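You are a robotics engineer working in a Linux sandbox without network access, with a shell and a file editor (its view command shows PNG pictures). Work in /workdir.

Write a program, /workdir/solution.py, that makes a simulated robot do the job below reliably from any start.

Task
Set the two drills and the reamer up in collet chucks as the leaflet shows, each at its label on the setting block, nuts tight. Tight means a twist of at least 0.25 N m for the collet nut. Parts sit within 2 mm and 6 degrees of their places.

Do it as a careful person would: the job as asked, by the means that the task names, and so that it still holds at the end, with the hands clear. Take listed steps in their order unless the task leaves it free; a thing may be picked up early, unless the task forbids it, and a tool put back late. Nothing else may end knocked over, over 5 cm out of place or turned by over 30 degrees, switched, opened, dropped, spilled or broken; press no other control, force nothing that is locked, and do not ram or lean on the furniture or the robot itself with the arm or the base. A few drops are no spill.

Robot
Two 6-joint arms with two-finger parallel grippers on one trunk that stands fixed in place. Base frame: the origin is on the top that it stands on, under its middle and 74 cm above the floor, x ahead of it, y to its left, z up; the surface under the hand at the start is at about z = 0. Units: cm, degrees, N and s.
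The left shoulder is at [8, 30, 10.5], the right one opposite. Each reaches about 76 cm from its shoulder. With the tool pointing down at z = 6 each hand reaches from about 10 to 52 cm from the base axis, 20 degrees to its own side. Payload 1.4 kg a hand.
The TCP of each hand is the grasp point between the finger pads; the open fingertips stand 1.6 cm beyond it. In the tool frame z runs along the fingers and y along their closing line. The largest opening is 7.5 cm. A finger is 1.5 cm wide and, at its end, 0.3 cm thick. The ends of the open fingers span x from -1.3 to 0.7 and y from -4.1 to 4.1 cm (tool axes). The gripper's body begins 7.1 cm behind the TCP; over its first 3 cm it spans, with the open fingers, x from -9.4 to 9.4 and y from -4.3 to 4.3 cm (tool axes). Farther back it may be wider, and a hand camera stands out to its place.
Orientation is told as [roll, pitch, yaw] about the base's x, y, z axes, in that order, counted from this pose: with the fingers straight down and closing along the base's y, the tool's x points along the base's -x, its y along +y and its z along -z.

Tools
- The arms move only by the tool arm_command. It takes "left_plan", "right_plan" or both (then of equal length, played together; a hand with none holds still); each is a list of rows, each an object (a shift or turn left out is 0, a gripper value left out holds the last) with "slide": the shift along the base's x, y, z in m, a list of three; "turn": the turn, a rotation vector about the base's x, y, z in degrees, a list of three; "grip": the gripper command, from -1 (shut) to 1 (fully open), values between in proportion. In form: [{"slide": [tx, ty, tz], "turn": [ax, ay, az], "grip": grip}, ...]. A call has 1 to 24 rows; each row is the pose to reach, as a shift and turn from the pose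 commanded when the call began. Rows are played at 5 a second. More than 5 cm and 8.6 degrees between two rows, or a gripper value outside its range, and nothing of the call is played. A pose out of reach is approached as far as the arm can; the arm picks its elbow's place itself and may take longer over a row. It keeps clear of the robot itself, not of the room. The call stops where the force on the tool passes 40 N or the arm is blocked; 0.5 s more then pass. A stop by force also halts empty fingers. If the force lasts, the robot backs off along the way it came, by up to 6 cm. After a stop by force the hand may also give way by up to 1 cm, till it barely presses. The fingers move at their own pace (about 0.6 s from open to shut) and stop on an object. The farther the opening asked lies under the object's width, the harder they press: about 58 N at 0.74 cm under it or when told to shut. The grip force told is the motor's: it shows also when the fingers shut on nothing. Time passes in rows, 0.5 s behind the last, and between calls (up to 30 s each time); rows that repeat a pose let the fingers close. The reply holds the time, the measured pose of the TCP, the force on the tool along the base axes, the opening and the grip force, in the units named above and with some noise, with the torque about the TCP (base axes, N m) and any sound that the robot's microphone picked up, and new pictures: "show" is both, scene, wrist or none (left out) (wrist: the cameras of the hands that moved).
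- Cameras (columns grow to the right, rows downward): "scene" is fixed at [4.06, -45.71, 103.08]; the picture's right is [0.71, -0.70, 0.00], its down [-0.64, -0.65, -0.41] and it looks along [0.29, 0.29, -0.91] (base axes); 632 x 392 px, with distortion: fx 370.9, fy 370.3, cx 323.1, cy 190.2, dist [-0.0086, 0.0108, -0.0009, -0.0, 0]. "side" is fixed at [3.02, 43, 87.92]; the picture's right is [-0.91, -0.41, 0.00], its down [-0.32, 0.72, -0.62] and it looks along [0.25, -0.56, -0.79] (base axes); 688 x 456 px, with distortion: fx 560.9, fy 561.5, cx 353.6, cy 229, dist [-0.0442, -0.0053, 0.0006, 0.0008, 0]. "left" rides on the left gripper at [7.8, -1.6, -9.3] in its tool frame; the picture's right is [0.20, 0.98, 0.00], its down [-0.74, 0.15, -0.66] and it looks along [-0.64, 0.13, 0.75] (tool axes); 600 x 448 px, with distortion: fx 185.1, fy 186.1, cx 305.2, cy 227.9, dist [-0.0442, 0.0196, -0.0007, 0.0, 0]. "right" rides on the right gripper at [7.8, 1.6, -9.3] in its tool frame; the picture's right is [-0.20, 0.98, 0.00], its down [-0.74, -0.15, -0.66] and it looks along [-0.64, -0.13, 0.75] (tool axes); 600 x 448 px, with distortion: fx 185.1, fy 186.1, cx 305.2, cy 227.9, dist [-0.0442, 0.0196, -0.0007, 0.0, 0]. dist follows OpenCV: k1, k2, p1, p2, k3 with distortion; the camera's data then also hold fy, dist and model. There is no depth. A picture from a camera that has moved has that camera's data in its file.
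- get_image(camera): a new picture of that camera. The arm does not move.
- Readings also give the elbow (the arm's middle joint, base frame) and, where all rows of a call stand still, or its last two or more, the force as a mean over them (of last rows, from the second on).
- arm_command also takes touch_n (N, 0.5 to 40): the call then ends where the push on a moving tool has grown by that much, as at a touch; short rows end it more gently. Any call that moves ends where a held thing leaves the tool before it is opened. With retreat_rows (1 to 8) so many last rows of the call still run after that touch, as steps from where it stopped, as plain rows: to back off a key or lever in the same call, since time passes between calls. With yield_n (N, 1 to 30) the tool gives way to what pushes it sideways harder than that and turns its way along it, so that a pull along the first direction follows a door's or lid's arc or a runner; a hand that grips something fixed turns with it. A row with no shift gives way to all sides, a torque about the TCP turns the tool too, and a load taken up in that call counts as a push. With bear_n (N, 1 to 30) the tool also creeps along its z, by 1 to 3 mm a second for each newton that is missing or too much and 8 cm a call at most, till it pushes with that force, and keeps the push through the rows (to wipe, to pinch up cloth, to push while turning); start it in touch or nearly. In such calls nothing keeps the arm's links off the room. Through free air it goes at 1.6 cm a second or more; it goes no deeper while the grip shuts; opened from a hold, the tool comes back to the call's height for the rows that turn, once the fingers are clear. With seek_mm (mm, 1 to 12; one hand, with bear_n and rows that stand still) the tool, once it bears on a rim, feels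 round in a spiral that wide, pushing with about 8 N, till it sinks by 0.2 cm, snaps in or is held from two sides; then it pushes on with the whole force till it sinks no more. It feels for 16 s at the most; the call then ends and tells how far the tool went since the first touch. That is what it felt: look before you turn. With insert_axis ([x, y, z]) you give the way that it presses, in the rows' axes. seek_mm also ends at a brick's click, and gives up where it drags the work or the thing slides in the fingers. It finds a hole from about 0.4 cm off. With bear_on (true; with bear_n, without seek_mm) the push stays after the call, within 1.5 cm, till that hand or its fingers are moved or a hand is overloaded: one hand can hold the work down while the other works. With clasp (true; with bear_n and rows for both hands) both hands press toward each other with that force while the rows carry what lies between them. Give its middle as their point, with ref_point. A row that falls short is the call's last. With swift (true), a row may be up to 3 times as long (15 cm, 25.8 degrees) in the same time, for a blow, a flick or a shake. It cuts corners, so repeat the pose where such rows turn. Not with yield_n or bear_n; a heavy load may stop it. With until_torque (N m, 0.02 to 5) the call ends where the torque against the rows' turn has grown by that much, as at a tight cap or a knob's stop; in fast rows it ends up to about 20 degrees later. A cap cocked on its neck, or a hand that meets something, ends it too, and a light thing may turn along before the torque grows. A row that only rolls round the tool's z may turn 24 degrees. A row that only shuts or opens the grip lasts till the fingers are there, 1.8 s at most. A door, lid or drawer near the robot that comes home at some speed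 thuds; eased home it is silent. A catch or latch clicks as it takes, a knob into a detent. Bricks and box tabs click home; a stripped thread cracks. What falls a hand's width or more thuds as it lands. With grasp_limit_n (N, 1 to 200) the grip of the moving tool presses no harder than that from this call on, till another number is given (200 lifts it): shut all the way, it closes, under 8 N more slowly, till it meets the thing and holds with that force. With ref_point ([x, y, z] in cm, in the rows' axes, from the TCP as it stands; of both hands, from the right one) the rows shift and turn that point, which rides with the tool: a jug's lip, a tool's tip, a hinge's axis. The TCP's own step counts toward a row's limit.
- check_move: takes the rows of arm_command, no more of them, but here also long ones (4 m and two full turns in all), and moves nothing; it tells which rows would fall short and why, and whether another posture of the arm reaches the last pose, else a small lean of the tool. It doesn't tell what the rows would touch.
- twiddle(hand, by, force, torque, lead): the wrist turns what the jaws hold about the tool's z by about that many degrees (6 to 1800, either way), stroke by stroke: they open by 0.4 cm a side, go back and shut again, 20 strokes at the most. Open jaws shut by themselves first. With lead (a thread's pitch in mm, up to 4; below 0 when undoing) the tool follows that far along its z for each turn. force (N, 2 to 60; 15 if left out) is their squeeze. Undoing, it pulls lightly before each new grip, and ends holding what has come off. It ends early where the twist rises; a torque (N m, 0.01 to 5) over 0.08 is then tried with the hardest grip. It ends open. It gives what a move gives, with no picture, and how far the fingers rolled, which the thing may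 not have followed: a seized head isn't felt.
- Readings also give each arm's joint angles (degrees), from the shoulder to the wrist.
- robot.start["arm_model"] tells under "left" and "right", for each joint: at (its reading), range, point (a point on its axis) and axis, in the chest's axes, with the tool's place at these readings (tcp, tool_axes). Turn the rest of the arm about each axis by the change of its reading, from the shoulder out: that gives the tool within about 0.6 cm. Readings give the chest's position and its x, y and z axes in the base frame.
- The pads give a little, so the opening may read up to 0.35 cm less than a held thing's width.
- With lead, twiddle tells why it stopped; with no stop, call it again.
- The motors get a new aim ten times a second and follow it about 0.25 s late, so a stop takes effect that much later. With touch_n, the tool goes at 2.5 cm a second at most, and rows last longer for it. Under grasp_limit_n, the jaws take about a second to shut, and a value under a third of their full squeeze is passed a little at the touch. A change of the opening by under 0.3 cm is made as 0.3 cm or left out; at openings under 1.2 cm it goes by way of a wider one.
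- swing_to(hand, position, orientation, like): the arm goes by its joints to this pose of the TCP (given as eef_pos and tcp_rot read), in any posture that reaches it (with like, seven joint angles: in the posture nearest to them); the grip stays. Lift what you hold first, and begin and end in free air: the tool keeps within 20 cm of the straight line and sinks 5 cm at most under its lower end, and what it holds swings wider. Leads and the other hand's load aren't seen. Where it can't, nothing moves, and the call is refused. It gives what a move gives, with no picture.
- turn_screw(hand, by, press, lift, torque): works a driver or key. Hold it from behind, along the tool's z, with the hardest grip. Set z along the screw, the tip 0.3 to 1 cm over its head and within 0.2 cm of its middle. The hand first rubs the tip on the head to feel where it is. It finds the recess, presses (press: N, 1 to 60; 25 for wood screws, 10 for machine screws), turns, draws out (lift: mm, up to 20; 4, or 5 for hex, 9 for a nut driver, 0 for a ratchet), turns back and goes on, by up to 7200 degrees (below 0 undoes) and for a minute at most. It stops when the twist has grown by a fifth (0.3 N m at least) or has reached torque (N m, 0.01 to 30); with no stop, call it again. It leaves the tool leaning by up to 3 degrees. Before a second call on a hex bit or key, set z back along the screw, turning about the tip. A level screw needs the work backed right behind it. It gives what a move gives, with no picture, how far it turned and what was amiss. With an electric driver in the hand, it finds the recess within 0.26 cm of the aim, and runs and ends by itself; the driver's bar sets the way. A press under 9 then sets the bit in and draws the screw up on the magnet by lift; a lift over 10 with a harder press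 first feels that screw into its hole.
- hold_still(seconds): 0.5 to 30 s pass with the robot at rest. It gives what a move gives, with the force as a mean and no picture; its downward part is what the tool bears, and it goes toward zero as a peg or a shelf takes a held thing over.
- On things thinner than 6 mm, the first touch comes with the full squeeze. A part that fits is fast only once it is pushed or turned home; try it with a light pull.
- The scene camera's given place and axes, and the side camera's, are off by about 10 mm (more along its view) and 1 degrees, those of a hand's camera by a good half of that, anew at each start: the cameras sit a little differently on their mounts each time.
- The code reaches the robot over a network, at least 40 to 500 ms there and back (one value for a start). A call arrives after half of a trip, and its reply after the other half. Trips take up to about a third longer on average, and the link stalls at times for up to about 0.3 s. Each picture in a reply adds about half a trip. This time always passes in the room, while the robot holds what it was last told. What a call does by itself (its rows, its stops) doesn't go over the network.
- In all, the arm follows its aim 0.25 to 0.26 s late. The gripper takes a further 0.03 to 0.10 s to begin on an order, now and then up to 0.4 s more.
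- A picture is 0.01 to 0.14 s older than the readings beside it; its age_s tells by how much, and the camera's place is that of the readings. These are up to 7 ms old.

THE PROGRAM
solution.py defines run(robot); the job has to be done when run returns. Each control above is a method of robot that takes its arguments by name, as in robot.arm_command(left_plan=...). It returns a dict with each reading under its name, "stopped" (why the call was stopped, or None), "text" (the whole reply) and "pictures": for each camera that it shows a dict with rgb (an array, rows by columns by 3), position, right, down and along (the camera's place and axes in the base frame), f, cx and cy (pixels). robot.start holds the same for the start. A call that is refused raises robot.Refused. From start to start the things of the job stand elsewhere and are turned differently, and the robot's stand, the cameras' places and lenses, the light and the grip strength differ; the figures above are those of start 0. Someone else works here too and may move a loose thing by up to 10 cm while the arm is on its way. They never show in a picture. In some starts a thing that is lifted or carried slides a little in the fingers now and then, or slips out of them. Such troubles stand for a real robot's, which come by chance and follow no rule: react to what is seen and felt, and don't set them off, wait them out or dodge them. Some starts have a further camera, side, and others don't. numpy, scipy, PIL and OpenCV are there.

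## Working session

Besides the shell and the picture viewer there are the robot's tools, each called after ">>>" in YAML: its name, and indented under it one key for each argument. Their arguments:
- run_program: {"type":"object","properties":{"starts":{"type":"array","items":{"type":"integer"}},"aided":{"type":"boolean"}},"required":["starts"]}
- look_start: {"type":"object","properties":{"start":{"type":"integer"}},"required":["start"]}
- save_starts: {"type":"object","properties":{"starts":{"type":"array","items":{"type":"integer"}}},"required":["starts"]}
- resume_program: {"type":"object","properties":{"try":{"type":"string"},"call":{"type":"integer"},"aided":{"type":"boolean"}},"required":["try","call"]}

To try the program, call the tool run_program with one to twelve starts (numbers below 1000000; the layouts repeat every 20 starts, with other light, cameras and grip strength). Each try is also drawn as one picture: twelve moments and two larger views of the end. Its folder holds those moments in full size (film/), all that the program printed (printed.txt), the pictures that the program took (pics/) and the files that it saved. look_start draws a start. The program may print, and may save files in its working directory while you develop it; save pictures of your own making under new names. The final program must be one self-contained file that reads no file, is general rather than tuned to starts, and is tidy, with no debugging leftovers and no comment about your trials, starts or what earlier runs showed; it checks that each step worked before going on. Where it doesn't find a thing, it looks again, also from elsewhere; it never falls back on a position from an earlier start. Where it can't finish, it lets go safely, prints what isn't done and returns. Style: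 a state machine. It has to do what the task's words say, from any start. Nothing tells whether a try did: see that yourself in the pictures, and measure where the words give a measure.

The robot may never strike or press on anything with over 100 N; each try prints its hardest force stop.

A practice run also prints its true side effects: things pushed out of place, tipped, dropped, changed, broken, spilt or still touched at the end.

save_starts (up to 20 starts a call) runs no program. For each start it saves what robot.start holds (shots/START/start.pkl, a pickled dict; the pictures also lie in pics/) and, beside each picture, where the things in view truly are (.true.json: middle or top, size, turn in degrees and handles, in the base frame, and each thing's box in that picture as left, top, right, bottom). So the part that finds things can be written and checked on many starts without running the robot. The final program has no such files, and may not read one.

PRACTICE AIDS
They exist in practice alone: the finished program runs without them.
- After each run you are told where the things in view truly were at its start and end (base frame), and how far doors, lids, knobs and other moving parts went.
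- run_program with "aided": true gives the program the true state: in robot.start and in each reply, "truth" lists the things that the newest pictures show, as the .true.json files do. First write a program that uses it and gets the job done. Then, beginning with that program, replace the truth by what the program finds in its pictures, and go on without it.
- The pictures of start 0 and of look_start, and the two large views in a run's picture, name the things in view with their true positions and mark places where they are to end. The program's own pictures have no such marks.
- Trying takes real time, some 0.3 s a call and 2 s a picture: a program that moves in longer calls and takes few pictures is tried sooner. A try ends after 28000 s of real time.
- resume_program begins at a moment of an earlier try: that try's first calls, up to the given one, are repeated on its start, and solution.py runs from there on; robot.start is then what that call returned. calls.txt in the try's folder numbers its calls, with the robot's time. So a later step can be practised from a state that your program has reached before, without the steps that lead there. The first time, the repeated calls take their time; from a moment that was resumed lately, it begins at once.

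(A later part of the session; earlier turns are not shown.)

```bash
cd /workdir; cat src/80_plans.py src/60_paths.py
```

```text
# ---------------------------------------------------------------- choosing how to take and place a part

PITCHES = (8, 15, 25, 35, 45, 53, 60, 75, 90, 105, 118, 128, 140, 155, 170,
           -15, -35, -50, -60, -75, -90, -110, -130, -142, -155)
STAND_OFF, LEAST_GAP, TIGHT_GAP, TIGHT_PLAY = 5.5, 0.3, 0.08, 0.9
STROKE_OPENING, STROKE_STAND_OFF = NUT_HOLD.width + 1.2, 2.5


@cache
def adjusted(shape, hold, pitch, hand):
    """A hold, moved along the part until the fingers miss the rest of it; None if they never do."""
    for rise in (0, 0.3, 0.6, 0.9):
        moved = replace(hold, height=hold.height + rise)
        clouds = [moved.grasp(azimuth, pitch).local(shape.cloud) for azimuth in (0, 45, 90)]
        if hand.gaps(np.vstack(clouds), hold.width + (0.9 if hold.width < 4.3 else 1.3)).min() > 0.28:
            return moved
    return None


def grasps(shape, hold, pose, hand):
    """The grasps that come from above, each no deeper than what the part rests on allows."""
    first = bearing(-pose.R[2]) if abs(pose.axis[2]) < 0.95 else 0
    tips, floor = hand.extremes(hold.opening)[0], max((pose @ shape.corners)[:, 2].min(), 0)
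    for azimuth, pitch in itertools.product(first + np.arange(0, 360, 15), (90, -90) if hold.roll else PITCHES):
        tool = pose @ hold.grasp(azimuth, pitch)
        if tool.axis[2] < -0.45 and abs(tool.R[2, 1]) < 0.55:
            depth = round(hold.depth + max(floor + 0.15 - (tool @ tips)[:, 2].min(), 0) / -tool.axis[2], 1)
            fitted = depth < 1.55 and adjusted(shape, replace(hold, depth=depth), pitch, hand)
            if fitted:
                yield fitted, azimuth, pitch


def strain(arm, tools):
    """A cost for how near some tool poses bring an arm to its limits."""
    postures = [arm.linkage.joints_for(tool) for tool in tools]
    least = min(map(slack, postures))
    if least < 2.5:
        return np.inf
    return 3 / least + 0.5 * (postures[0][5] / 100) ** 2 + 0.5 * ((postures[0][4] - 90) / 50) ** 2


def crowding(room, tools, width, least=LEAST_GAP):
    """A cost for how near some tool poses bring an arm to other things and to its own foot."""
    postures = [room.arm.linkage.joints_for(tool) for tool in tools]
    gap = min(room.gap(q, width) for q in postures)
    if gap < least:
        return np.inf
    return max(0.7 / gap - 0.35, 0) + 6 * max(2.2 - min(room.own_gaps(q, width)[0] for q in postures), 0)


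def cheapest(options):
    """Of (first cost, functions for further costs, item), the least total cost and its item."""
    best = np.inf, None
    for cost, further, item in sorted(options, key=lambda option: option[0]):
        for each in further:
            cost += each() if cost < best[0] else 0
        if cost < best[0]:
            best = cost, item
    return best


@dataclass
class Transfer:
    """One arm takes a part with a grasp and sets it down in a seat."""
    arm: Arm
    part: Part
    hold: Hold
    grasp: Pose
    seat: Seat
    planned: Pose
    spin: float = 0.0

    def taking(self):
        """The grasp follows the part's place and axis, but not its spin."""
        pose = self.part.pose
        return Pose(pose.p, turning(self.planned.axis, pose.axis) @ self.planned.R) @ self.grasp

    def placing(self, lift):
        return self.seat.pose(self.spin, lift) @ self.part.placement.inverse

    @property
    def above(self):
        return self.seat.misfit(self.part)[1]

    @property
    def droops(self):
        """Whether the part's weight may swing it between the pads."""
        return self.part.shape is CHUCK and self.planned.axis[2] < 0.9

    @property
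    def outdated(self):
        """Whether the part lies otherwise than planned for; the spin of a lying one is too unsure to count."""
        pose = self.part.pose
        distance, degrees = self.planned.gap(pose)
        return distance > 1 or (degrees if pose.axis[2] > 0.9 else angle(pose.axis, self.planned.axis)) > 8


class Planner:
    """Chooses arms, grasps, resting places and viewpoints, shunning the tool poses that have failed."""

    def __init__(self, chart):
        self.chart, self.cell = chart, chart.cell
        self.shunned = []

    def shun(self, tool):
        return sum(2 * np.exp(-norm(np.divide(tool.gap(other), (4, 25))) ** 2) for other in self.shunned)

    def effort(self, arm, tools):
        cost = strain(arm, tools)
        return cost + self.shun(tools[0]) if cost < np.inf else cost

    def lift_for(self, kind, pose):
        """How far a part has to rise to be free of its hole and of the bench."""
        if any(norm(berth.place - pose.p) < 1 for berth in self.chart.berths(kind)):
            return 5.2 if kind is CHUCK_KIND else 4.2
        return 2.5

    def takings(self, part, pose, holds, least_gap=LEAST_GAP):
        """Ways to take a part: a first cost, a function for the cost of crowding, the arm, the hold and its angles."""
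        lift, options = self.lift_for(part.kind, pose), []
        for arm in self.cell.arms:
            room = Room(arm, [part], alone=True)
            for hold, azimuth, pitch in (each for basic in holds for each in grasps(part.shape, basic, pose, arm.hand.shape)):
                tool = pose @ hold.grasp(azimuth, pitch)
                tools = [tool, backed(tool, 2.5), backed(tool, STAND_OFF), tool.shifted(Z * lift)]
                cost = self.effort(arm, tools) + abs(tool.R[2, 1]) * (pose.axis[2] < 0.9) + 2 * (hold.play == TIGHT_PLAY)
                cost += abs(hold.height - part.shape.centre[2]) / 4
                if cost < np.inf:
                    options.append((cost, cache(partial(crowding, room, tools, hold.opening, least_gap)), arm, hold, azimuth, pitch))
        return options

    def placing(self, room, seat, grasp, hold, least_gap=LEAST_GAP):
        """The least cost of setting down a part that is grasped so, and the spin for it."""
        options = []
        for spin in seat.spins:
            low, high = (seat.pose(spin, lift) @ grasp for lift in (0, seat.entry + 1.5))
            tools = [low, high, backed(low, 3.5)]
            cost = self.effort(room.arm, tools) if low.axis[2] < 0.1 else np.inf
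            options.append((cost, [partial(crowding, room, tools, hold.opening, least_gap)], spin))
        return cheapest(options)

    def room_at(self, arm, part, seat):
        return Room(arm, [part, *self.chart.stack(seat.station)], alone=True)

    def direct(self, part, pose, seat, takings):
        """The least cost of bringing a part from a pose to a seat in one go, and the way to do it."""
        rooms, options = {arm: self.room_at(arm, part, seat) for arm in self.cell.arms}, []

        @cache
        def placing(arm, hold, azimuth, pitch):
            return self.placing(rooms[arm], seat, hold.grasp(azimuth, pitch), hold)[0]

        for cost, crowded, arm, hold, azimuth, pitch in takings:
            grasp = hold.grasp(azimuth, pitch)
            slant = abs(pitch - 10) if seat.carrier else angle(pose.R @ grasp.axis, -Z)
            further = crowded, partial(placing, arm, hold, azimuth if len(seat.spins) < 3 else 0, pitch)
            options.append((cost + min(slant / 35, slant / 100 + 0.9) ** 2, further[::-1 if seat.carrier else 1],
                            Transfer(arm, part, hold, grasp, seat, pose)))
        return cheapest(options)

    def free_spots(self, part, near):
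        """Some free spots in the middle of the bench, the roomiest and nearest first."""
        spots = grid((18, 44), (-50, 26), 4)
        free = np.minimum(Room(self.cell.right, [part], alone=True).tree.query(spots + 2 * Z)[0], 11)
        order = np.argsort(np.linalg.norm(spots - near, axis=1) / 8 - free)
        chosen = []
        for spot in spots[order][free[order] > 6.5]:
            if len(chosen) < 6 and all(norm(spot - other) > 9 for other in chosen):
                chosen.append(spot)
        return chosen

    def rests(self, part, leans):
        """Seats on the bench: upright, then lying, let go with the upper end raised by each of the leans."""
        shape = part.shape
        spots = self.free_spots(part, (part.centre + self.chart.block.centre) / 2)
        lying = next(rest.pose.R for rest in RESTS[shape] if abs(rest.pose.axis[2]) < 0.5)

        def resting(spot, heading, lean):
            R = about(Z, heading) @ about(X, -lean) @ lying
            return Pose(spot - (R @ shape.centre) * (1, 1, 0) - Z * (shape.corners @ R[2]).min(), R)

        if shape is NUT or shape in COLLETS:
            yield from (Seat(Pose(spot), settled=Pose(spot)) for spot in spots)
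        for lean, spot, heading in itertools.product(leans, spots, range(0, 360, 45)):
            yield Seat(resting(spot, heading, lean), settled=resting(spot, heading, 0))

    def vacant(self, seats, part):
        return [seat for seat in seats
                if all(apart(other.pose.p, seat.place) > 2 for other in self.chart.loose if other is not part)]

    def onward(self, part, pose, seats):
        """The cheapest move from a pose into one of the seats; the earlier ones are preferred."""
        best, takings = (np.inf, None), self.takings(part, pose, part.kind.holds[:1])
        for rank, seat in enumerate(self.vacant(seats, part)):
            extra = 1.2 * rank + 1.5 * (seat.station is None)
            if extra < best[0]:
                cost, transfer = self.direct(part, pose, seat, takings)
                best = min(best, (cost + extra, transfer), key=lambda option: option[0])
        return best

    def relay(self, part):
        """A first leg to a rest on the bench from which the part can be brought further."""
        holds = [*part.kind.holds, *(replace(hold, play=TIGHT_PLAY) for hold in part.kind.holds)]
        takings = self.takings(part, part.pose, holds, TIGHT_GAP)
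        seats = self.chart.perches(part.kind) or self.chart.seats(part.kind)
        inverted, best = part.pose.axis[2] < -0.7, (np.inf, None)
        for rest in self.rests(part, (0, -12, -24) if inverted else (0,)):
            first, transfer = self.direct(part, part.pose, rest, takings)
            if first < best[0]:
                second = self.onward(part, rest.settled, seats)[0] + rest.pose().gap(rest.settled)[1] / 20
                best = min(best, (first + second, transfer), key=lambda option: option[0])
                if best[0] < 7 or second < 4:
                    break
        return best[1]

    def transfer(self, kind):
        """The next move toward setting in a part of this kind, or None. Fallen ones go first."""
        seats = self.chart.seats(kind) + self.chart.perches(kind)
        parts = [part for part in self.chart.loose if part.kind is kind]
        parts.sort(key=lambda part: apart(part.centre, self.chart.block.centre))
        fallen = [part for part in parts if part.pose.axis[2] < 0.9 or part.pose.p[2] > 1.2]
        for group in [[part] for part in fallen] + [[part for part in parts if part not in fallen]]:
            options = (self.onward(part, part.pose, seats) for part in group)
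            transfer = min(options, key=lambda option: option[0], default=(0, None))[1]
            if transfer:
                return transfer
        return next(filter(None, map(self.relay, parts)), None)

    def destination(self, move, giving_up):
        """The move, with a seat and a spin for the part as it now lies in the fingers: as planned, or any other."""
        part, chart = move.part, self.chart
        others = self.vacant(chart.seats(part.kind) + chart.perches(part.kind), part) if move.seat.carrier else []
        for seat in itertools.chain([] if giving_up else [move.seat, *others], self.rests(part, (0, 15, 30, 45, 60, 90))):
            room = self.room_at(move.arm, part, seat)
            room.load = None
            finer = replace(seat, spins=range(0, 360, 5)) if seat.spins == Seat.spins else seat
            spin = self.placing(room, finer, part.placement.inverse, move.hold, TIGHT_GAP)[1]
            if spin is not None:
                return replace(move, seat=seat, spin=spin)
        return None

    def stroke(self, nut):
        """The arm, the pitch and the first and last azimuth of the widest stroke for turning a nut."""
        options, centre = [], Pose(nut.pose.p)
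        for arm in self.cell.arms:
            room = Room(arm, self.chart.stack(nut.station), alone=True)
            azimuths = bearing(nut.centre - foot(arm.side)) + np.arange(-100, 101, 10)
            for pitch in (0, 8, 15, 25, 35, 45):
                span = []
                for azimuth in azimuths:
                    tools = [centre.shifted(Z * lift) @ NUT_HOLD.grasp(azimuth, pitch) for lift in (0.3, -0.7)]
                    free = strain(arm, tools) < 1.6 and crowding(room, tools, STROKE_OPENING) < 0.6
                    span = span[-15:] + [azimuth] if free else []
                    if len(span) > 3:
                        middle = centre @ NUT_HOLD.grasp(np.mean(span), pitch)
                        cost = pitch / 6 - len(span) + 2 * self.effort(arm, [backed(middle, STROKE_STAND_OFF)])
                        options.append((cost, (), (arm, pitch, span[-1], span[0])))
        return cheapest(options)[1]

    def vantage(self, point, distance, eyes):
        """An arm and a tool pose from which to see a point, unlike the earlier eyes if that can be."""
        around = point + ring(1.2, 0.5, 6)[:, :3]
        options = []

        def covered(eye):
            return 6 * self.cell.behind_things(eye, around).mean()

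        for arm in self.cell.arms:
            room = Room(arm, alone=True)
            for azimuth, pitch, more in itertools.product(range(0, 360, 20), (0, 15, 30, 45, 60), (0, 4, 10, 20)):
                tool = Pose(point) @ Hold(0, distance + more, 0).grasp(azimuth, pitch)
                eye = tool @ arm.camera.placement.p
                alike = sum(max(1 - angle(eye - point, other - point) / 45, 0) for other in eyes)
                cost = self.effort(arm, [tool]) + 3 * alike + pitch / 40 + more / 8 if tool.p[2] > 11.5 else np.inf
                options.append((cost, [partial(covered, eye), partial(crowding, room, [tool], 7.5)], (arm, tool)))
        return cheapest(options)[1]

    def outpost(self, move):
        """A tool pose from which the idle hand sees a part over its seat, across the view of the hand that holds it."""
        holder, arm, seat = move.arm, move.arm.other, move.seat
        point = seat.pose(0, seat.entry + 1).p
        upright, sight = point + np.outer((-0.5, 0.5, 1.5, 2.5), Z), bearing(holder.camera.pose.p - point)
        room, own, options = Room(arm), [move.part, *self.chart.stack(seat.station)], []
        others = [part.centre - point for part in self.chart.parts if part.station is not None and part not in own]

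        def covered(eye):
            in_line = any(abs(cross(unit(eye - point), other)[2]) < 2.2 for other in others)
            return 1.5 * in_line + 6 * (self.cell.behind_things(eye, upright, own) | holder.hides(eye, upright)).mean()

        def in_the_way(tool):
            gap = min(room.hand_gap(tool.shifted(way * 6), 7.5) for way in (Z, holder.pose.axis))
            return 0 if gap > 1 else np.inf

        for azimuth, pitch, distance in itertools.product(range(0, 360, 15), (35, 45, 55, 62), (11, 14, 18, 24)):
            tool = Pose(point) @ Hold(0, distance, 0).grasp(azimuth, pitch)
            eye = tool @ arm.camera.placement.p
            cost = self.effort(arm, [tool]) + 5 * np.cos((bearing(eye - point) - sight) * DEG) ** 2
            further = partial(covered, eye), partial(crowding, room, [tool], 7.5, 2), partial(in_the_way, tool)
            options.append((cost + distance / 8 - pitch / 60 + 1, further, tool))
        return cheapest(options)[1]


# ---------------------------------------------------------------- moving without touching

def facing_out(side, heading, radius, height, tilt=0.0, roll=0.0):
    """A tool pose at a bearing and distance from an arm's foot, leaning outward by so much."""
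    R = about(Z, heading)
    return Pose(foot(side) + R @ vec(radius, 0, height), R @ about(Y, -tilt) @ about(Z, roll) @ DOWN)


def backed(tool, distance):
    return tool.shifted(-tool.axis * distance)


class Room:
    """What one arm has to keep clear of, as a cloud of points."""

    def __init__(self, arm, but=(), alone=False):
        self.arm, self.load, other = arm, arm.held, arm.other
        clouds = [thing.pose @ thing.shape.cloud for thing in arm.cell.things
                  if thing not in but and thing is not arm.held]
        balls = np.vstack([other.balls, other.pose @ other.hand.shape.BALLS])[:0 if alone else None]
        self.points = np.vstack([balls, *clouds])
        self.radii = np.where(np.arange(len(self.points)) < len(balls), Arm.LINK_RADIUS + 2, 0)
        self.tree = cKDTree(self.points)

    def hand_gap(self, tool, width):
        """Least distance from the gripper to anything; the fingertips may come closer to the bench."""
        shape = self.arm.hand.shape
        near = self.tree.query_ball_point(tool @ vec(-1, 0, -8), 17)
        gaps = shape.gaps(tool.local(self.points[near]), width) - self.radii[near]
        tips, rest = (tool.p[2] + (corners @ tool.R[2]).min() for corners in shape.extremes(width))
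        return min(gaps.min(initial=5), 3 * tips, rest)

    def load_gap(self, shape, pose):
        near = self.tree.query_ball_point(pose @ shape.centre, shape.reach + 4)
        points = pose.local(self.points[near])
        gaps = np.min([solid.distance(points) for solid in shape.solids], 0) - self.radii[near]
        return min(gaps.min(initial=5), (shape.corners @ pose.R[2]).min() + pose.p[2])

    def link_gap(self, tool, places):
        balls = link_balls(tool, places)[5:]
        distance, nearest = self.tree.query(balls)
        return min((distance - self.radii[nearest]).min(), balls[:, 2].min()) - Arm.LINK_RADIUS + 1

    def own_gaps(self, q, width):
        """How far the gripper is from its own arm's foot, and from its upper arm."""
        tool, places, _ = chain(self.arm.side, q)
        corners = tool @ np.vstack(self.arm.hand.shape.extremes(width))
        return off_line(corners, places[0], places[0] + 8 * Z) - 6.2, off_line(corners, *places[1:3]) - 3.3

    def gap(self, q, width):
        tool, places, _ = self.arm.linkage.solve(q)
        load = self.load_gap(self.load.shape, tool @ self.load.placement) if self.load else 5
        return min(self.hand_gap(tool, width), self.link_gap(tool, places), *self.own_gaps(q, width), load)

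    def sweep(self, a, b):
        """Postures from one to another, a row apart."""
        poses = [chain(self.arm.side, a + (b - a) * share)[0] for share in np.linspace(0, 1, 7)]
        gaps = np.array([p.gap(q) for p, q in zip(poses, poses[1:])]).max(0) * 6
        count = int(max(gaps[0] / 3.6, gaps[1] / 7.0, np.abs(b - a).max() / 9)) + 1
        return [a + (b - a) * (i + 1) / count for i in range(count)]

    def route(self, goal, width, growth, floor):
        """Postures that lead to a goal, with room and height that grow so fast away from both ends; or None."""
        start, rng = self.arm.linkage.q, np.random.default_rng(1)
        ends = [(chain(self.arm.side, q)[0], self.gap(q, width)) for q in (start, goal)]
        known, limit = {}, min(slack(start), 0) - 1

        def roomy(q):
            tool = chain(self.arm.side, q)[0]
            grown = [growth * max(tool.gap(end) @ vec(1, 0.15) - 3, 0) - 0.25 for end, _ in ends]
            need = min(2.2, *(gap + more for (_, gap), more in zip(ends, grown)))
            height = min(floor, *(end.p[2] + 2 * more for (end, _), more in zip(ends, grown)))
            return slack(q) > limit and tool.p[2] >= height and self.gap(q, width) >= need

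        def free(a, b):
            key = (*a, *b)
            if key not in known:
                rows = np.array([a, *self.sweep(a, b)])
                known[key] = all(map(roomy, rows[1:])) and all(map(roomy, (rows[1:] + rows[:-1]) / 2))
            return known[key]

        def raised(q):
            tool = chain(self.arm.side, q)[0]
            backed = [joints_for(self.arm.side, tool.shifted(way * 4)) for way in (Z, -tool.axis)]
            return [q] + [np.clip(q + vec(0, -lift, 0, 0, 0, 0), JOINT_MIN + 3, None) for lift in (7, 15, 28)] + \
                [each for each in backed if slack(each) > 0] + [vec(q[0], -25, 100, 70, 90, q[5])]

        ways = [[start, a, b, goal] for a in raised(start) for b in raised(goal)]
        ways.sort(key=lambda way: sum(np.linalg.norm((a - b) * (1, 1.5, 1, 0.5, 0.4, 0.3)) for a, b in zip(way, way[1:])))
        for _ in range(60):
            a, b = (raised(q)[rng.integers(4)] + rng.normal(0, 1, 6) * (10, 8, 10, 10, 15, 25) for q in (start, goal))
            ways.append([start, a, vec(a[0], -25, 100, 70, 90, a[5]), vec(b[0], -25, 100, 70, 90, b[5]), b, goal])
        for way in ways:
            legs = [(a, b) for a, b in zip(way, way[1:]) if np.abs(a - b).max() > 1e-6]
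            if all(slack(q) > limit for q in way) and all(free(a, b) for a, b in legs):
                return [q for a, b in legs for q in self.sweep(a, b)] or [goal]
        return None


def travel(arm, goal, opening=None, **options):
    """Take the hand through free air to a pose."""
    q = arm.linkage.joints_for(goal)
    demands = ((0.2, 0), (0.05, 0)) if arm.held else ((0.2, 13.5), (0.2, 0), (0.05, 0))
    routes = (Room(arm).route(q, max(arm.width, opening or 0), *demand) for demand in demands if slack(q) > -1)
    rows = next(filter(None, routes), None)
    if rows is None:
        raise Setback(f'no free way for the {arm.name} arm')
    before = [arm.linkage.q, *rows][-2]
    reply = arm.play([*rows[:-1], before + (q - before) * 0.7, q, q], opening, **options)
    if reply['stopped']:
        raise Setback(f'the {arm.name} arm was stopped on its way: {reply["stopped"]}')


def retreat(arm, way, least, most, **options):
    """Move the hand straight, as far as the arm can: by the least distance, and on until it could open wide."""
    room, goal = Room(arm, alone=True), arm.pose
    for distance in np.arange(0.5, most + 0.1, 0.5):
        further = arm.pose.shifted(way * distance)
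        if slack(arm.linkage.joints_for(further)) < 1 or distance > least and room.hand_gap(goal, 7.5) > 1.2:
            break
        goal = further
    arm.glide(goal, 1.5, **options)


def withdraw(arm, least, **options):
    retreat(arm, -arm.pose.axis, least, 8, **options)


def park(arm):
    goal = facing_out(arm.side, arm.side * 70, 19, 19, 8)
    if arm.pose.gap(goal)[0] > 3:
        travel(arm, goal, 7.5)
```

```bash
cd /workdir; cat src/30_vision.py src/40_belief.py
```

```text
# ---------------------------------------------------------------- pictures

def grid(xs, ys, step, z=0.0):
    return np.stack(np.meshgrid(np.arange(xs[0], xs[1] + 1e-6, step), np.arange(ys[0], ys[1] + 1e-6, step), [z]), -1).reshape(-1, 3)


class View:
    """One picture with its lens; the colours are scaled by those of the bench top."""
    BENCH = vec(78, 95, 115)

    def __init__(self, camera, picture, posture):
        self.camera, self.posture, self.eye = camera, posture, camera.pose.p
        self.size = vec(*np.shape(picture['rgb'])[1::-1])
        self.focal = vec(picture['f'], picture.get('fy', picture['f']))
        self.middle = vec(picture['cx'], picture['cy'])
        self.dist = np.array(picture.get('dist', np.zeros(5)), float)
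        self.image = np.asarray(picture['rgb'], np.float32)
        self.image *= (self.BENCH / self.bench_colour()).astype(np.float32)
        self.blurs = {0: self.image}

    def bench_colour(self):
        """The bluest wide patch of the bench in view; failing that, what this camera saw before."""
        points = self.camera.pose.local(grid((0, 56), (-66, 50), 1.0))
        colours = sample(self.image, self.pixels(points[self.frames(points)])) + 1
        if len(colours) > 300:
            blueness = np.log(colours[:, 2] / colours[:, 0])
            top = np.percentile(blueness, 85)
            if self.camera.bench is None or top > np.log(self.camera.bench[2] / self.camera.bench[0]) - 0.1:
                self.camera.bench = np.median(colours[np.abs(blueness - top + 0.03) < 0.08], 0)
        return self.BENCH if self.camera.bench is None else self.camera.bench

    def tint_maps(self, shaded):
        """How well each pixel passes for each tint, from -1 to 1; where shaded, dark means darker."""
        red, green, blue = np.log((self.blurred(0.6) + 4) / (self.BENCH + 4).astype(np.float32)).transpose(2, 0, 1)
        light, warm = (red + green + blue) / 3, red - blue
        black, neutral = np.tanh((-0.9 - light) / 0.15), np.tanh((warm - 0.13) / 0.06)
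        solid = np.maximum(np.tanh((np.abs(warm) - 0.15) / 0.06), black)
        dark = np.maximum(black, np.minimum(neutral, np.tanh((-0.3 * shaded - light) / (0.2 + 0.15 * shaded))))
        return np.stack([-solid, solid, solid, np.minimum(neutral, np.tanh((light - 0.05) / 0.15)), dark,
                         np.tanh((red - green - 0.3 * (green - blue) - 0.35) / 0.08), np.tanh((-warm - 0.13) / 0.06),
                         np.tanh((green - blue - 0.47) / 0.1)])

    def blurred(self, sigma):
        if sigma not in self.blurs:
            self.blurs[sigma] = cv2.GaussianBlur(self.image, (0, 0), sigma)
        return self.blurs[sigma]

    def pixels(self, points):
        """Where points given in the camera's frame appear."""
        depth = np.maximum(points[..., 2], 0.01)
        x, y = np.clip(points[..., 0] / depth, -4, 4), np.clip(points[..., 1] / depth, -4, 4)
        k1, k2, p1, p2, k3 = self.dist
        r = x * x + y * y
        bent = np.minimum(r, 4.5)
        scale = 1 + bent * (k1 + bent * (k2 + bent * k3))
        return np.stack([x * scale + 2 * p1 * x * y + p2 * (r + 2 * x * x),
                         y * scale + p1 * (r + 2 * y * y) + 2 * p2 * x * y], -1) * self.focal + self.middle

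    def frames(self, points, border=4):
        """Which points given in the camera's frame fall inside the picture."""
        uv = self.pixels(points)
        ahead = (points[..., 2] > 2) & (np.abs(points[..., :2]).max(-1) < 2 * points[..., 2])
        return ahead & (uv > border).all(-1) & (uv < self.size - 1 - border).all(-1)

    def ends(self):
        """Where the lines of sight through every fourth pixel meet the bench."""
        pose = self.camera.pose
        rays = self.rays(grid((1.5, self.size[0]), (1.5, self.size[1]), 4)[:, :2]) @ pose.R.T
        return pose.p + rays * (pose.p[2] / np.maximum(-rays[:, 2], 0.1))[:, None]

    def spread(self, values, grow):
        """A picture of values that are given for every fourth pixel, with the high ones grown."""
        small = values.astype(np.float32).reshape(int((self.size[1] + 2.5) / 4), -1)
        return cv2.dilate(cv2.resize(small, tuple(self.size.astype(int))), np.ones((grow, grow)))

    def rays(self, uv):
        matrix = np.array([[self.focal[0], 0, self.middle[0]], [0, self.focal[1], self.middle[1]], [0, 0, 1]])
        flat = cv2.undistortPointsIter(np.asarray(uv, float).reshape(-1, 1, 2), matrix, self.dist,
                                       None, None, (3, 30, 1e-5))[:, 0]
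        return np.c_[flat, np.ones(len(flat))]


def sample(image, uv):
    """The image's values at any array of pixel places."""
    flat = np.asarray(uv, np.float32).reshape(-1, 2)
    grid = np.resize(flat, (len(flat) // 1024 + 1, 1024, 2))
    values = cv2.remap(image, grid, None, cv2.INTER_LINEAR, borderMode=cv2.BORDER_REPLICATE)
    return values.reshape(-1, *image.shape[2:])[:len(flat)].reshape(uv.shape[:-1] + image.shape[2:])


def contrast(step, change):
    """How well colour steps across edges agree with the expected change."""
    signed = np.maximum(np.einsum('...c,...c', step, change), 0)
    return np.where(change.any(-1), signed, np.sqrt(np.einsum('...c,...c', step, step)))


@dataclass
class Fit:
    """A shape laid over a picture."""
    pose: Pose                 # of the shape, in the camera's frame
    offset: np.ndarray         # from the expected pose, in units of its uncertainty
    information: np.ndarray    # what the edges tell about that offset
    support: float             # the share of its outline that lies on edges
    length: float              # of the outline in view, in pixels


def merit(fit):
    return fit.support - 0.004 * fit.offset @ fit.offset if fit else 0.0


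class Aligner:
    """Fits a shape's outline to a picture, starting from an uncertain pose."""
    SWELL = 0.35

    def __init__(self, view, shape, pose, spread, hidden):
        self.view, self.shape, self.pose, self.spread, self.hidden = view, shape, pose, spread, hidden

    def placed(self, offset):
        return self.pose.nudged(self.spread @ offset)

    def seen_edges(self, pose):
        edges = self.shape.outline(pose.local(np.zeros(3)))
        edges = edges[self.view.frames(pose @ edges[:, :3])]
        return edges[~self.hidden(pose, edges[:, :3])] if len(edges) else edges

    def project(self, pose, edges):
        """Pixels, outward normals, pixels per cm along the edge, and pixel motion per offset."""
        steps = np.concatenate([np.zeros((1, len(edges), 3)), edges[None, :, 3:6],
                                np.broadcast_to(np.eye(3)[:, None], (3, len(edges), 3))])
        uv = self.view.pixels(pose @ (edges[:, :3] + 0.01 * steps))
        along, slide = (uv[1] - uv[0]) * 100, (uv[2:] - uv[0]).transpose(1, 2, 0) * 100
        scale = np.linalg.norm(along, axis=1) + 1e-9
        normals = np.c_[-along[:, 1], along[:, 0]] / scale[:, None]
        motion = np.concatenate([slide, np.cross(edges[:, None, :3], slide)], 2) @ self.spread
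        return uv[0], normals, scale, motion

    def search(self, edges, doubt, keep):
        """The most promising offsets, by sampling from coarse to fine."""
        edges = edges[::len(edges) // 130 + 1]
        uv, normals, _, motion = self.project(self.pose, edges)
        across = np.einsum('nk,nkj->nj', normals, motion)
        rng = np.random.default_rng(0)
        offsets = rng.standard_normal((int(np.clip(30 * doubt ** 2, 200, 2500)), 6)) * 1.3
        offsets[0] = 0
        for blur in [b for b in (3, 2) if doubt > 2 * b] + [1.2, 1.2]:
            places = uv + np.einsum('nkj,sj->snk', motion, offsets)
            image = self.view.blurred(blur)
            step = contrast(sample(image, places + normals * blur) - sample(image, places - normals * blur),
                            edges[:, 6:])
            score = (step / (step + 10)).mean(1) - 0.003 * (offsets ** 2).sum(1)
            best = []
            for i in np.argsort(-score)[:300]:
                if all(np.abs(across @ (offsets[i] - other)).mean() > 0.6 * blur for other in best):
                    best.append(offsets[i])
                    if len(best) == 10:
                        break
            local = np.linalg.cholesky(np.linalg.inv(np.eye(6) + across.T @ across / len(uv) / (0.5 * blur) ** 2))
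            offsets = np.vstack([best, np.repeat(best, 50, 0) + rng.standard_normal((50 * len(best), 6)) @ local.T])
        return best[:keep]

    def nearest_edges(self, uv, normals, change, sigma):
        """For each point the distance to the likeliest edge along its normal, and that edge's weight."""
        reach = int(max(5 * sigma, 5)) + 2
        steps = np.arange(-reach, reach + 1) * 0.5
        places = uv[:, None] + steps[:, None] * normals[:, None]
        along = (normals[:, ::-1] * (1, -1))[:, None]
        profile = sample(self.view.image, np.stack([places - along, places, places + along])).mean(0)
        slope = contrast(profile[:, 2:] - profile[:, :-2], change[:, None])
        before, peak, after, steps = slope[:, :-2], slope[:, 1:-1], slope[:, 2:], steps[2:-2]
        score = ((peak >= before) & (peak > after)) * peak / (peak + 12) * np.exp(-0.5 * (steps / sigma) ** 2)
        at = np.arange(len(uv)), score.argmax(1)
        before, peak, after = before[at], peak[at], after[at]
        distance = steps[at[1]] + np.clip(0.25 * (before - after) / np.minimum(before - 2 * peak + after, -1e-6), -1, 1)
        return distance, (score[at] > 0) * peak ** 2 / (peak ** 2 + 40)

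    def refine(self, offset, sigmas):
        """Pull the outline onto the edges. It may also swell as a whole, since blur shifts them."""
        edges = self.seen_edges(self.placed(offset))
        if len(edges) < 8:
            return None
        state = np.r_[offset, 0]
        for sigma in sigmas:
            pose = self.placed(state[:6])
            uv, normals, _, motion = self.project(pose, edges)
            pixels_per_cm = np.median(self.view.focal[0] / (pose @ edges[:, :3])[:, 2])
            sigma = np.hypot(sigma, 0.05 * pixels_per_cm)
            distance, weight = self.nearest_edges(uv + normals * state[6] * self.SWELL, normals, edges[:, 6:], sigma)
            gaps = np.linalg.norm(np.diff(uv, axis=0), axis=1)
            span = np.minimum(np.minimum(np.r_[gaps, 6], np.r_[6, gaps]), 6) + 0.01
            weight = weight / (1 + (distance / (0.7 * sigma)) ** 2) ** 2
            trust = weight * span / max(12, span.sum() / 40) / 0.25 ** 2
            across = np.c_[np.einsum('nk,nkj->nj', normals, motion), np.full(len(uv), self.SWELL)]
            told = across.T @ (across * trust[:, None])
            state = state + np.linalg.solve(told + np.eye(7), across.T @ (trust * distance) - state)
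        information = told[:6, :6] - np.outer(told[6, :6], told[6, :6]) / (told[6, 6] + 1)
        return Fit(self.placed(state[:6]), state[:6], information, (weight @ span) / span.sum(), span.sum())

    def run(self, tries=3):
        edges = self.seen_edges(self.pose)
        if len(edges) < 8:
            return None
        _, normals, _, motion = self.project(self.pose, edges)
        doubt = np.sqrt((np.einsum('nk,nkj->nj', normals, motion) ** 2).sum(1).mean())
        starts = self.search(edges, doubt, tries) if doubt > 1.0 else [np.zeros(6)]
        fits = [self.refine(start, (2, 1.5, 1.2, 1, 1)) for start in starts]
        return max(filter(None, fits), key=merit, default=None)


# ---------------------------------------------------------------- what is believed about the cell

def spread_of(shift, turn):
    """Standard deviations of a pose: cm and degrees, one number or three each."""
    return np.r_[np.broadcast_to(shift, 3), np.broadcast_to(turn, 3) * DEG]


def doubt(shape, R, shift, turn, spin=0.0, pivot=None):
    """The spread of a shape's pose: along and about its carrier's axes, and about its own axis."""
    turns = np.c_[R.T * turn, Z * spin] * DEG
    turns[2] *= not shape.round
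    return np.block([[R.T * shift, skew(shape.centre if pivot is None else pivot) @ turns], [np.zeros((3, 3)), turns]])


class Filter:
    """One Kalman filter over the errors of the arms, the cameras and every thing's pose."""

    def __init__(self):
        self.covariance = np.zeros((0, 0))
        self.members = []

    def enrol(self, member, deviations):
        start = len(self.covariance)
        member.slot = slice(start, start + len(deviations))
        self.covariance = np.pad(self.covariance, (0, len(deviations)))
        self.members.append(member)
        self.reset(member.slot, deviations)

    def reset(self, slot, deviations, kept=0.0):
        self.covariance[slot] *= kept
        self.covariance[:, slot] *= kept
        self.loosen(slot, np.asarray(deviations) * np.sqrt(1 - kept * kept))

    def loosen(self, slot, deviations):
        deviations = np.diag(deviations) if np.ndim(deviations) == 1 else deviations
        self.covariance[slot, slot] += deviations @ deviations.T

    @contextmanager
    def supposing(self):
        """Whatever is taken in meanwhile is forgotten afterwards."""
        covariance, states = self.covariance.copy(), [dict(vars(member)) for member in self.members]
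        yield
        self.covariance = covariance
        for member, state in zip(self.members, states):
            vars(member).update(state)

    def blank(self):
        return np.zeros((6, len(self.covariance)))

    def spread(self, jacobian):
        return np.linalg.cholesky(jacobian @ self.covariance @ jacobian.T + np.diag([1e-6] * 3 + [1e-8] * 3))

    def absorb(self, jacobian, spread, fit):
        gain = np.linalg.solve(spread, jacobian @ self.covariance).T
        self.covariance -= gain @ (np.eye(6) - np.linalg.inv(np.eye(6) + fit.information)) @ gain.T
        self.correct(gain @ fit.offset)

    def observe(self, row, surprise, deviation):
        """Take in one measured number, which depends on the errors as the row tells."""
        gain = self.covariance @ row / (row @ self.covariance @ row + deviation ** 2)
        self.covariance -= np.outer(gain, row @ self.covariance)
        self.correct(gain * surprise)

    def correct(self, correction):
        for member in self.members:
            member.correct(correction[member.slot])


class Thing:
    """A rigid thing, placed in the base frame or carried by an arm."""

    def __init__(self, kalman, name, shape, placement, deviations, carrier=None):
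        self.kalman, self.name, self.shape = kalman, name, shape
        self.placement, self.carrier = placement, carrier
        kalman.enrol(self, deviations)

    @property
    def pose(self):
        return self.carrier.pose @ self.placement if self.carrier else self.placement

    @property
    def centre(self):
        return self.pose @ self.shape.centre

    def put(self, placement, deviations, carrier=None):
        self.placement, self.carrier = placement, carrier
        self.kalman.reset(self.slot, deviations)

    def change(self, step):
        """Move the belief by a pose given in its own axes; the doubt keeps its directions."""
        matrix, covariance = step.inverse.twists(), self.kalman.covariance
        covariance[self.slot] = matrix @ covariance[self.slot]
        covariance[:, self.slot] = covariance[:, self.slot] @ matrix.T
        self.placement = self.placement @ step

    def correct(self, twist):
        self.placement = self.placement.nudged(twist)

    def jacobian(self):
        matrix = self.carrier.jacobian() if self.carrier else self.kalman.blank()
        matrix[:, self.slot] = self.pose.twists()
        return matrix


class Camera(Thing):
    def __init__(self, kalman, name, placement, deviations, carrier=None):
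        super().__init__(kalman, name, None, placement, deviations, carrier)
        self.bench = None


class Linkage:
    """Where a hand truly is, given its joint readings: a shifted foot, offsets, sag and play."""
    SAG = vec(0, 0.3, 0, -0.35, -0.3, -0.08)
    SAG_FREE = vec(0, 0, 100, 70, 90, 0)
    PLAY = vec(0.13, 0.1, 0.1, 0.14, 0.14, 0.16)

    def __init__(self, kalman, side):
        self.kalman, self.side = kalman, side
        self.errors = np.r_[np.zeros(12), self.SAG, np.zeros(6)]
        self.q = self.pose = None
        kalman.enrol(self, np.r_[spread_of((0.7, 0.5, 0.25), (0.4, 0.7, 0.3)),
                                 0.7, 0.7, 0.7, 1.6, 1.6, 1.6, np.full(6, 0.15), self.PLAY])

    def solve(self, q):
        e = self.errors
        tool, places, axes = chain(self.side, q + e[6:12] + e[12:18] * (q - self.SAG_FREE) * DEG + e[18:])
        base = Pose(foot(self.side) + e[:3], rotation(e[3:6])) @ Pose(-foot(self.side))
        return base @ tool, base @ places, axes @ base.R.T

    def move_to(self, q, play=None):
        if self.q is not None and np.abs(q - self.q).max() > 0.05:
            kept = 0.8 * np.exp(-np.abs(q - self.q).max() / 20)
            self.kalman.reset(slice(self.slot.stop - 6, self.slot.stop), self.PLAY, kept)
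            play = self.errors[18:] * kept if play is None else play
        if play is not None:
            self.errors = np.r_[self.errors[:18], play]
        self.q = q
        self.correct(0)

    def correct(self, step):
        self.errors = self.errors + step
        self.pose, self.places, self.axes = self.solve(self.q)

    def jacobian(self):
        joints = np.vstack([np.cross(self.places, self.axes).T, self.axes.T]) * DEG
        matrix = self.kalman.blank()
        matrix[:, self.slot] = np.hstack([Pose(foot(self.side)).twists(), joints,
                                          joints * (self.q - self.SAG_FREE) * DEG, joints])
        return matrix

    def joints_for(self, tool):
        """The joint readings at which the hand truly has this pose, or None."""
        e = self.errors
        base = Pose(foot(self.side) + e[:3], rotation(e[3:6])) @ Pose(-foot(self.side))
        q = joints_for(self.side, base.inverse @ tool)
        if q is None:
            return None
        return q - e[6:12] - e[12:18] * (q - e[6:12] - self.SAG_FREE) * DEG - e[18:]
```

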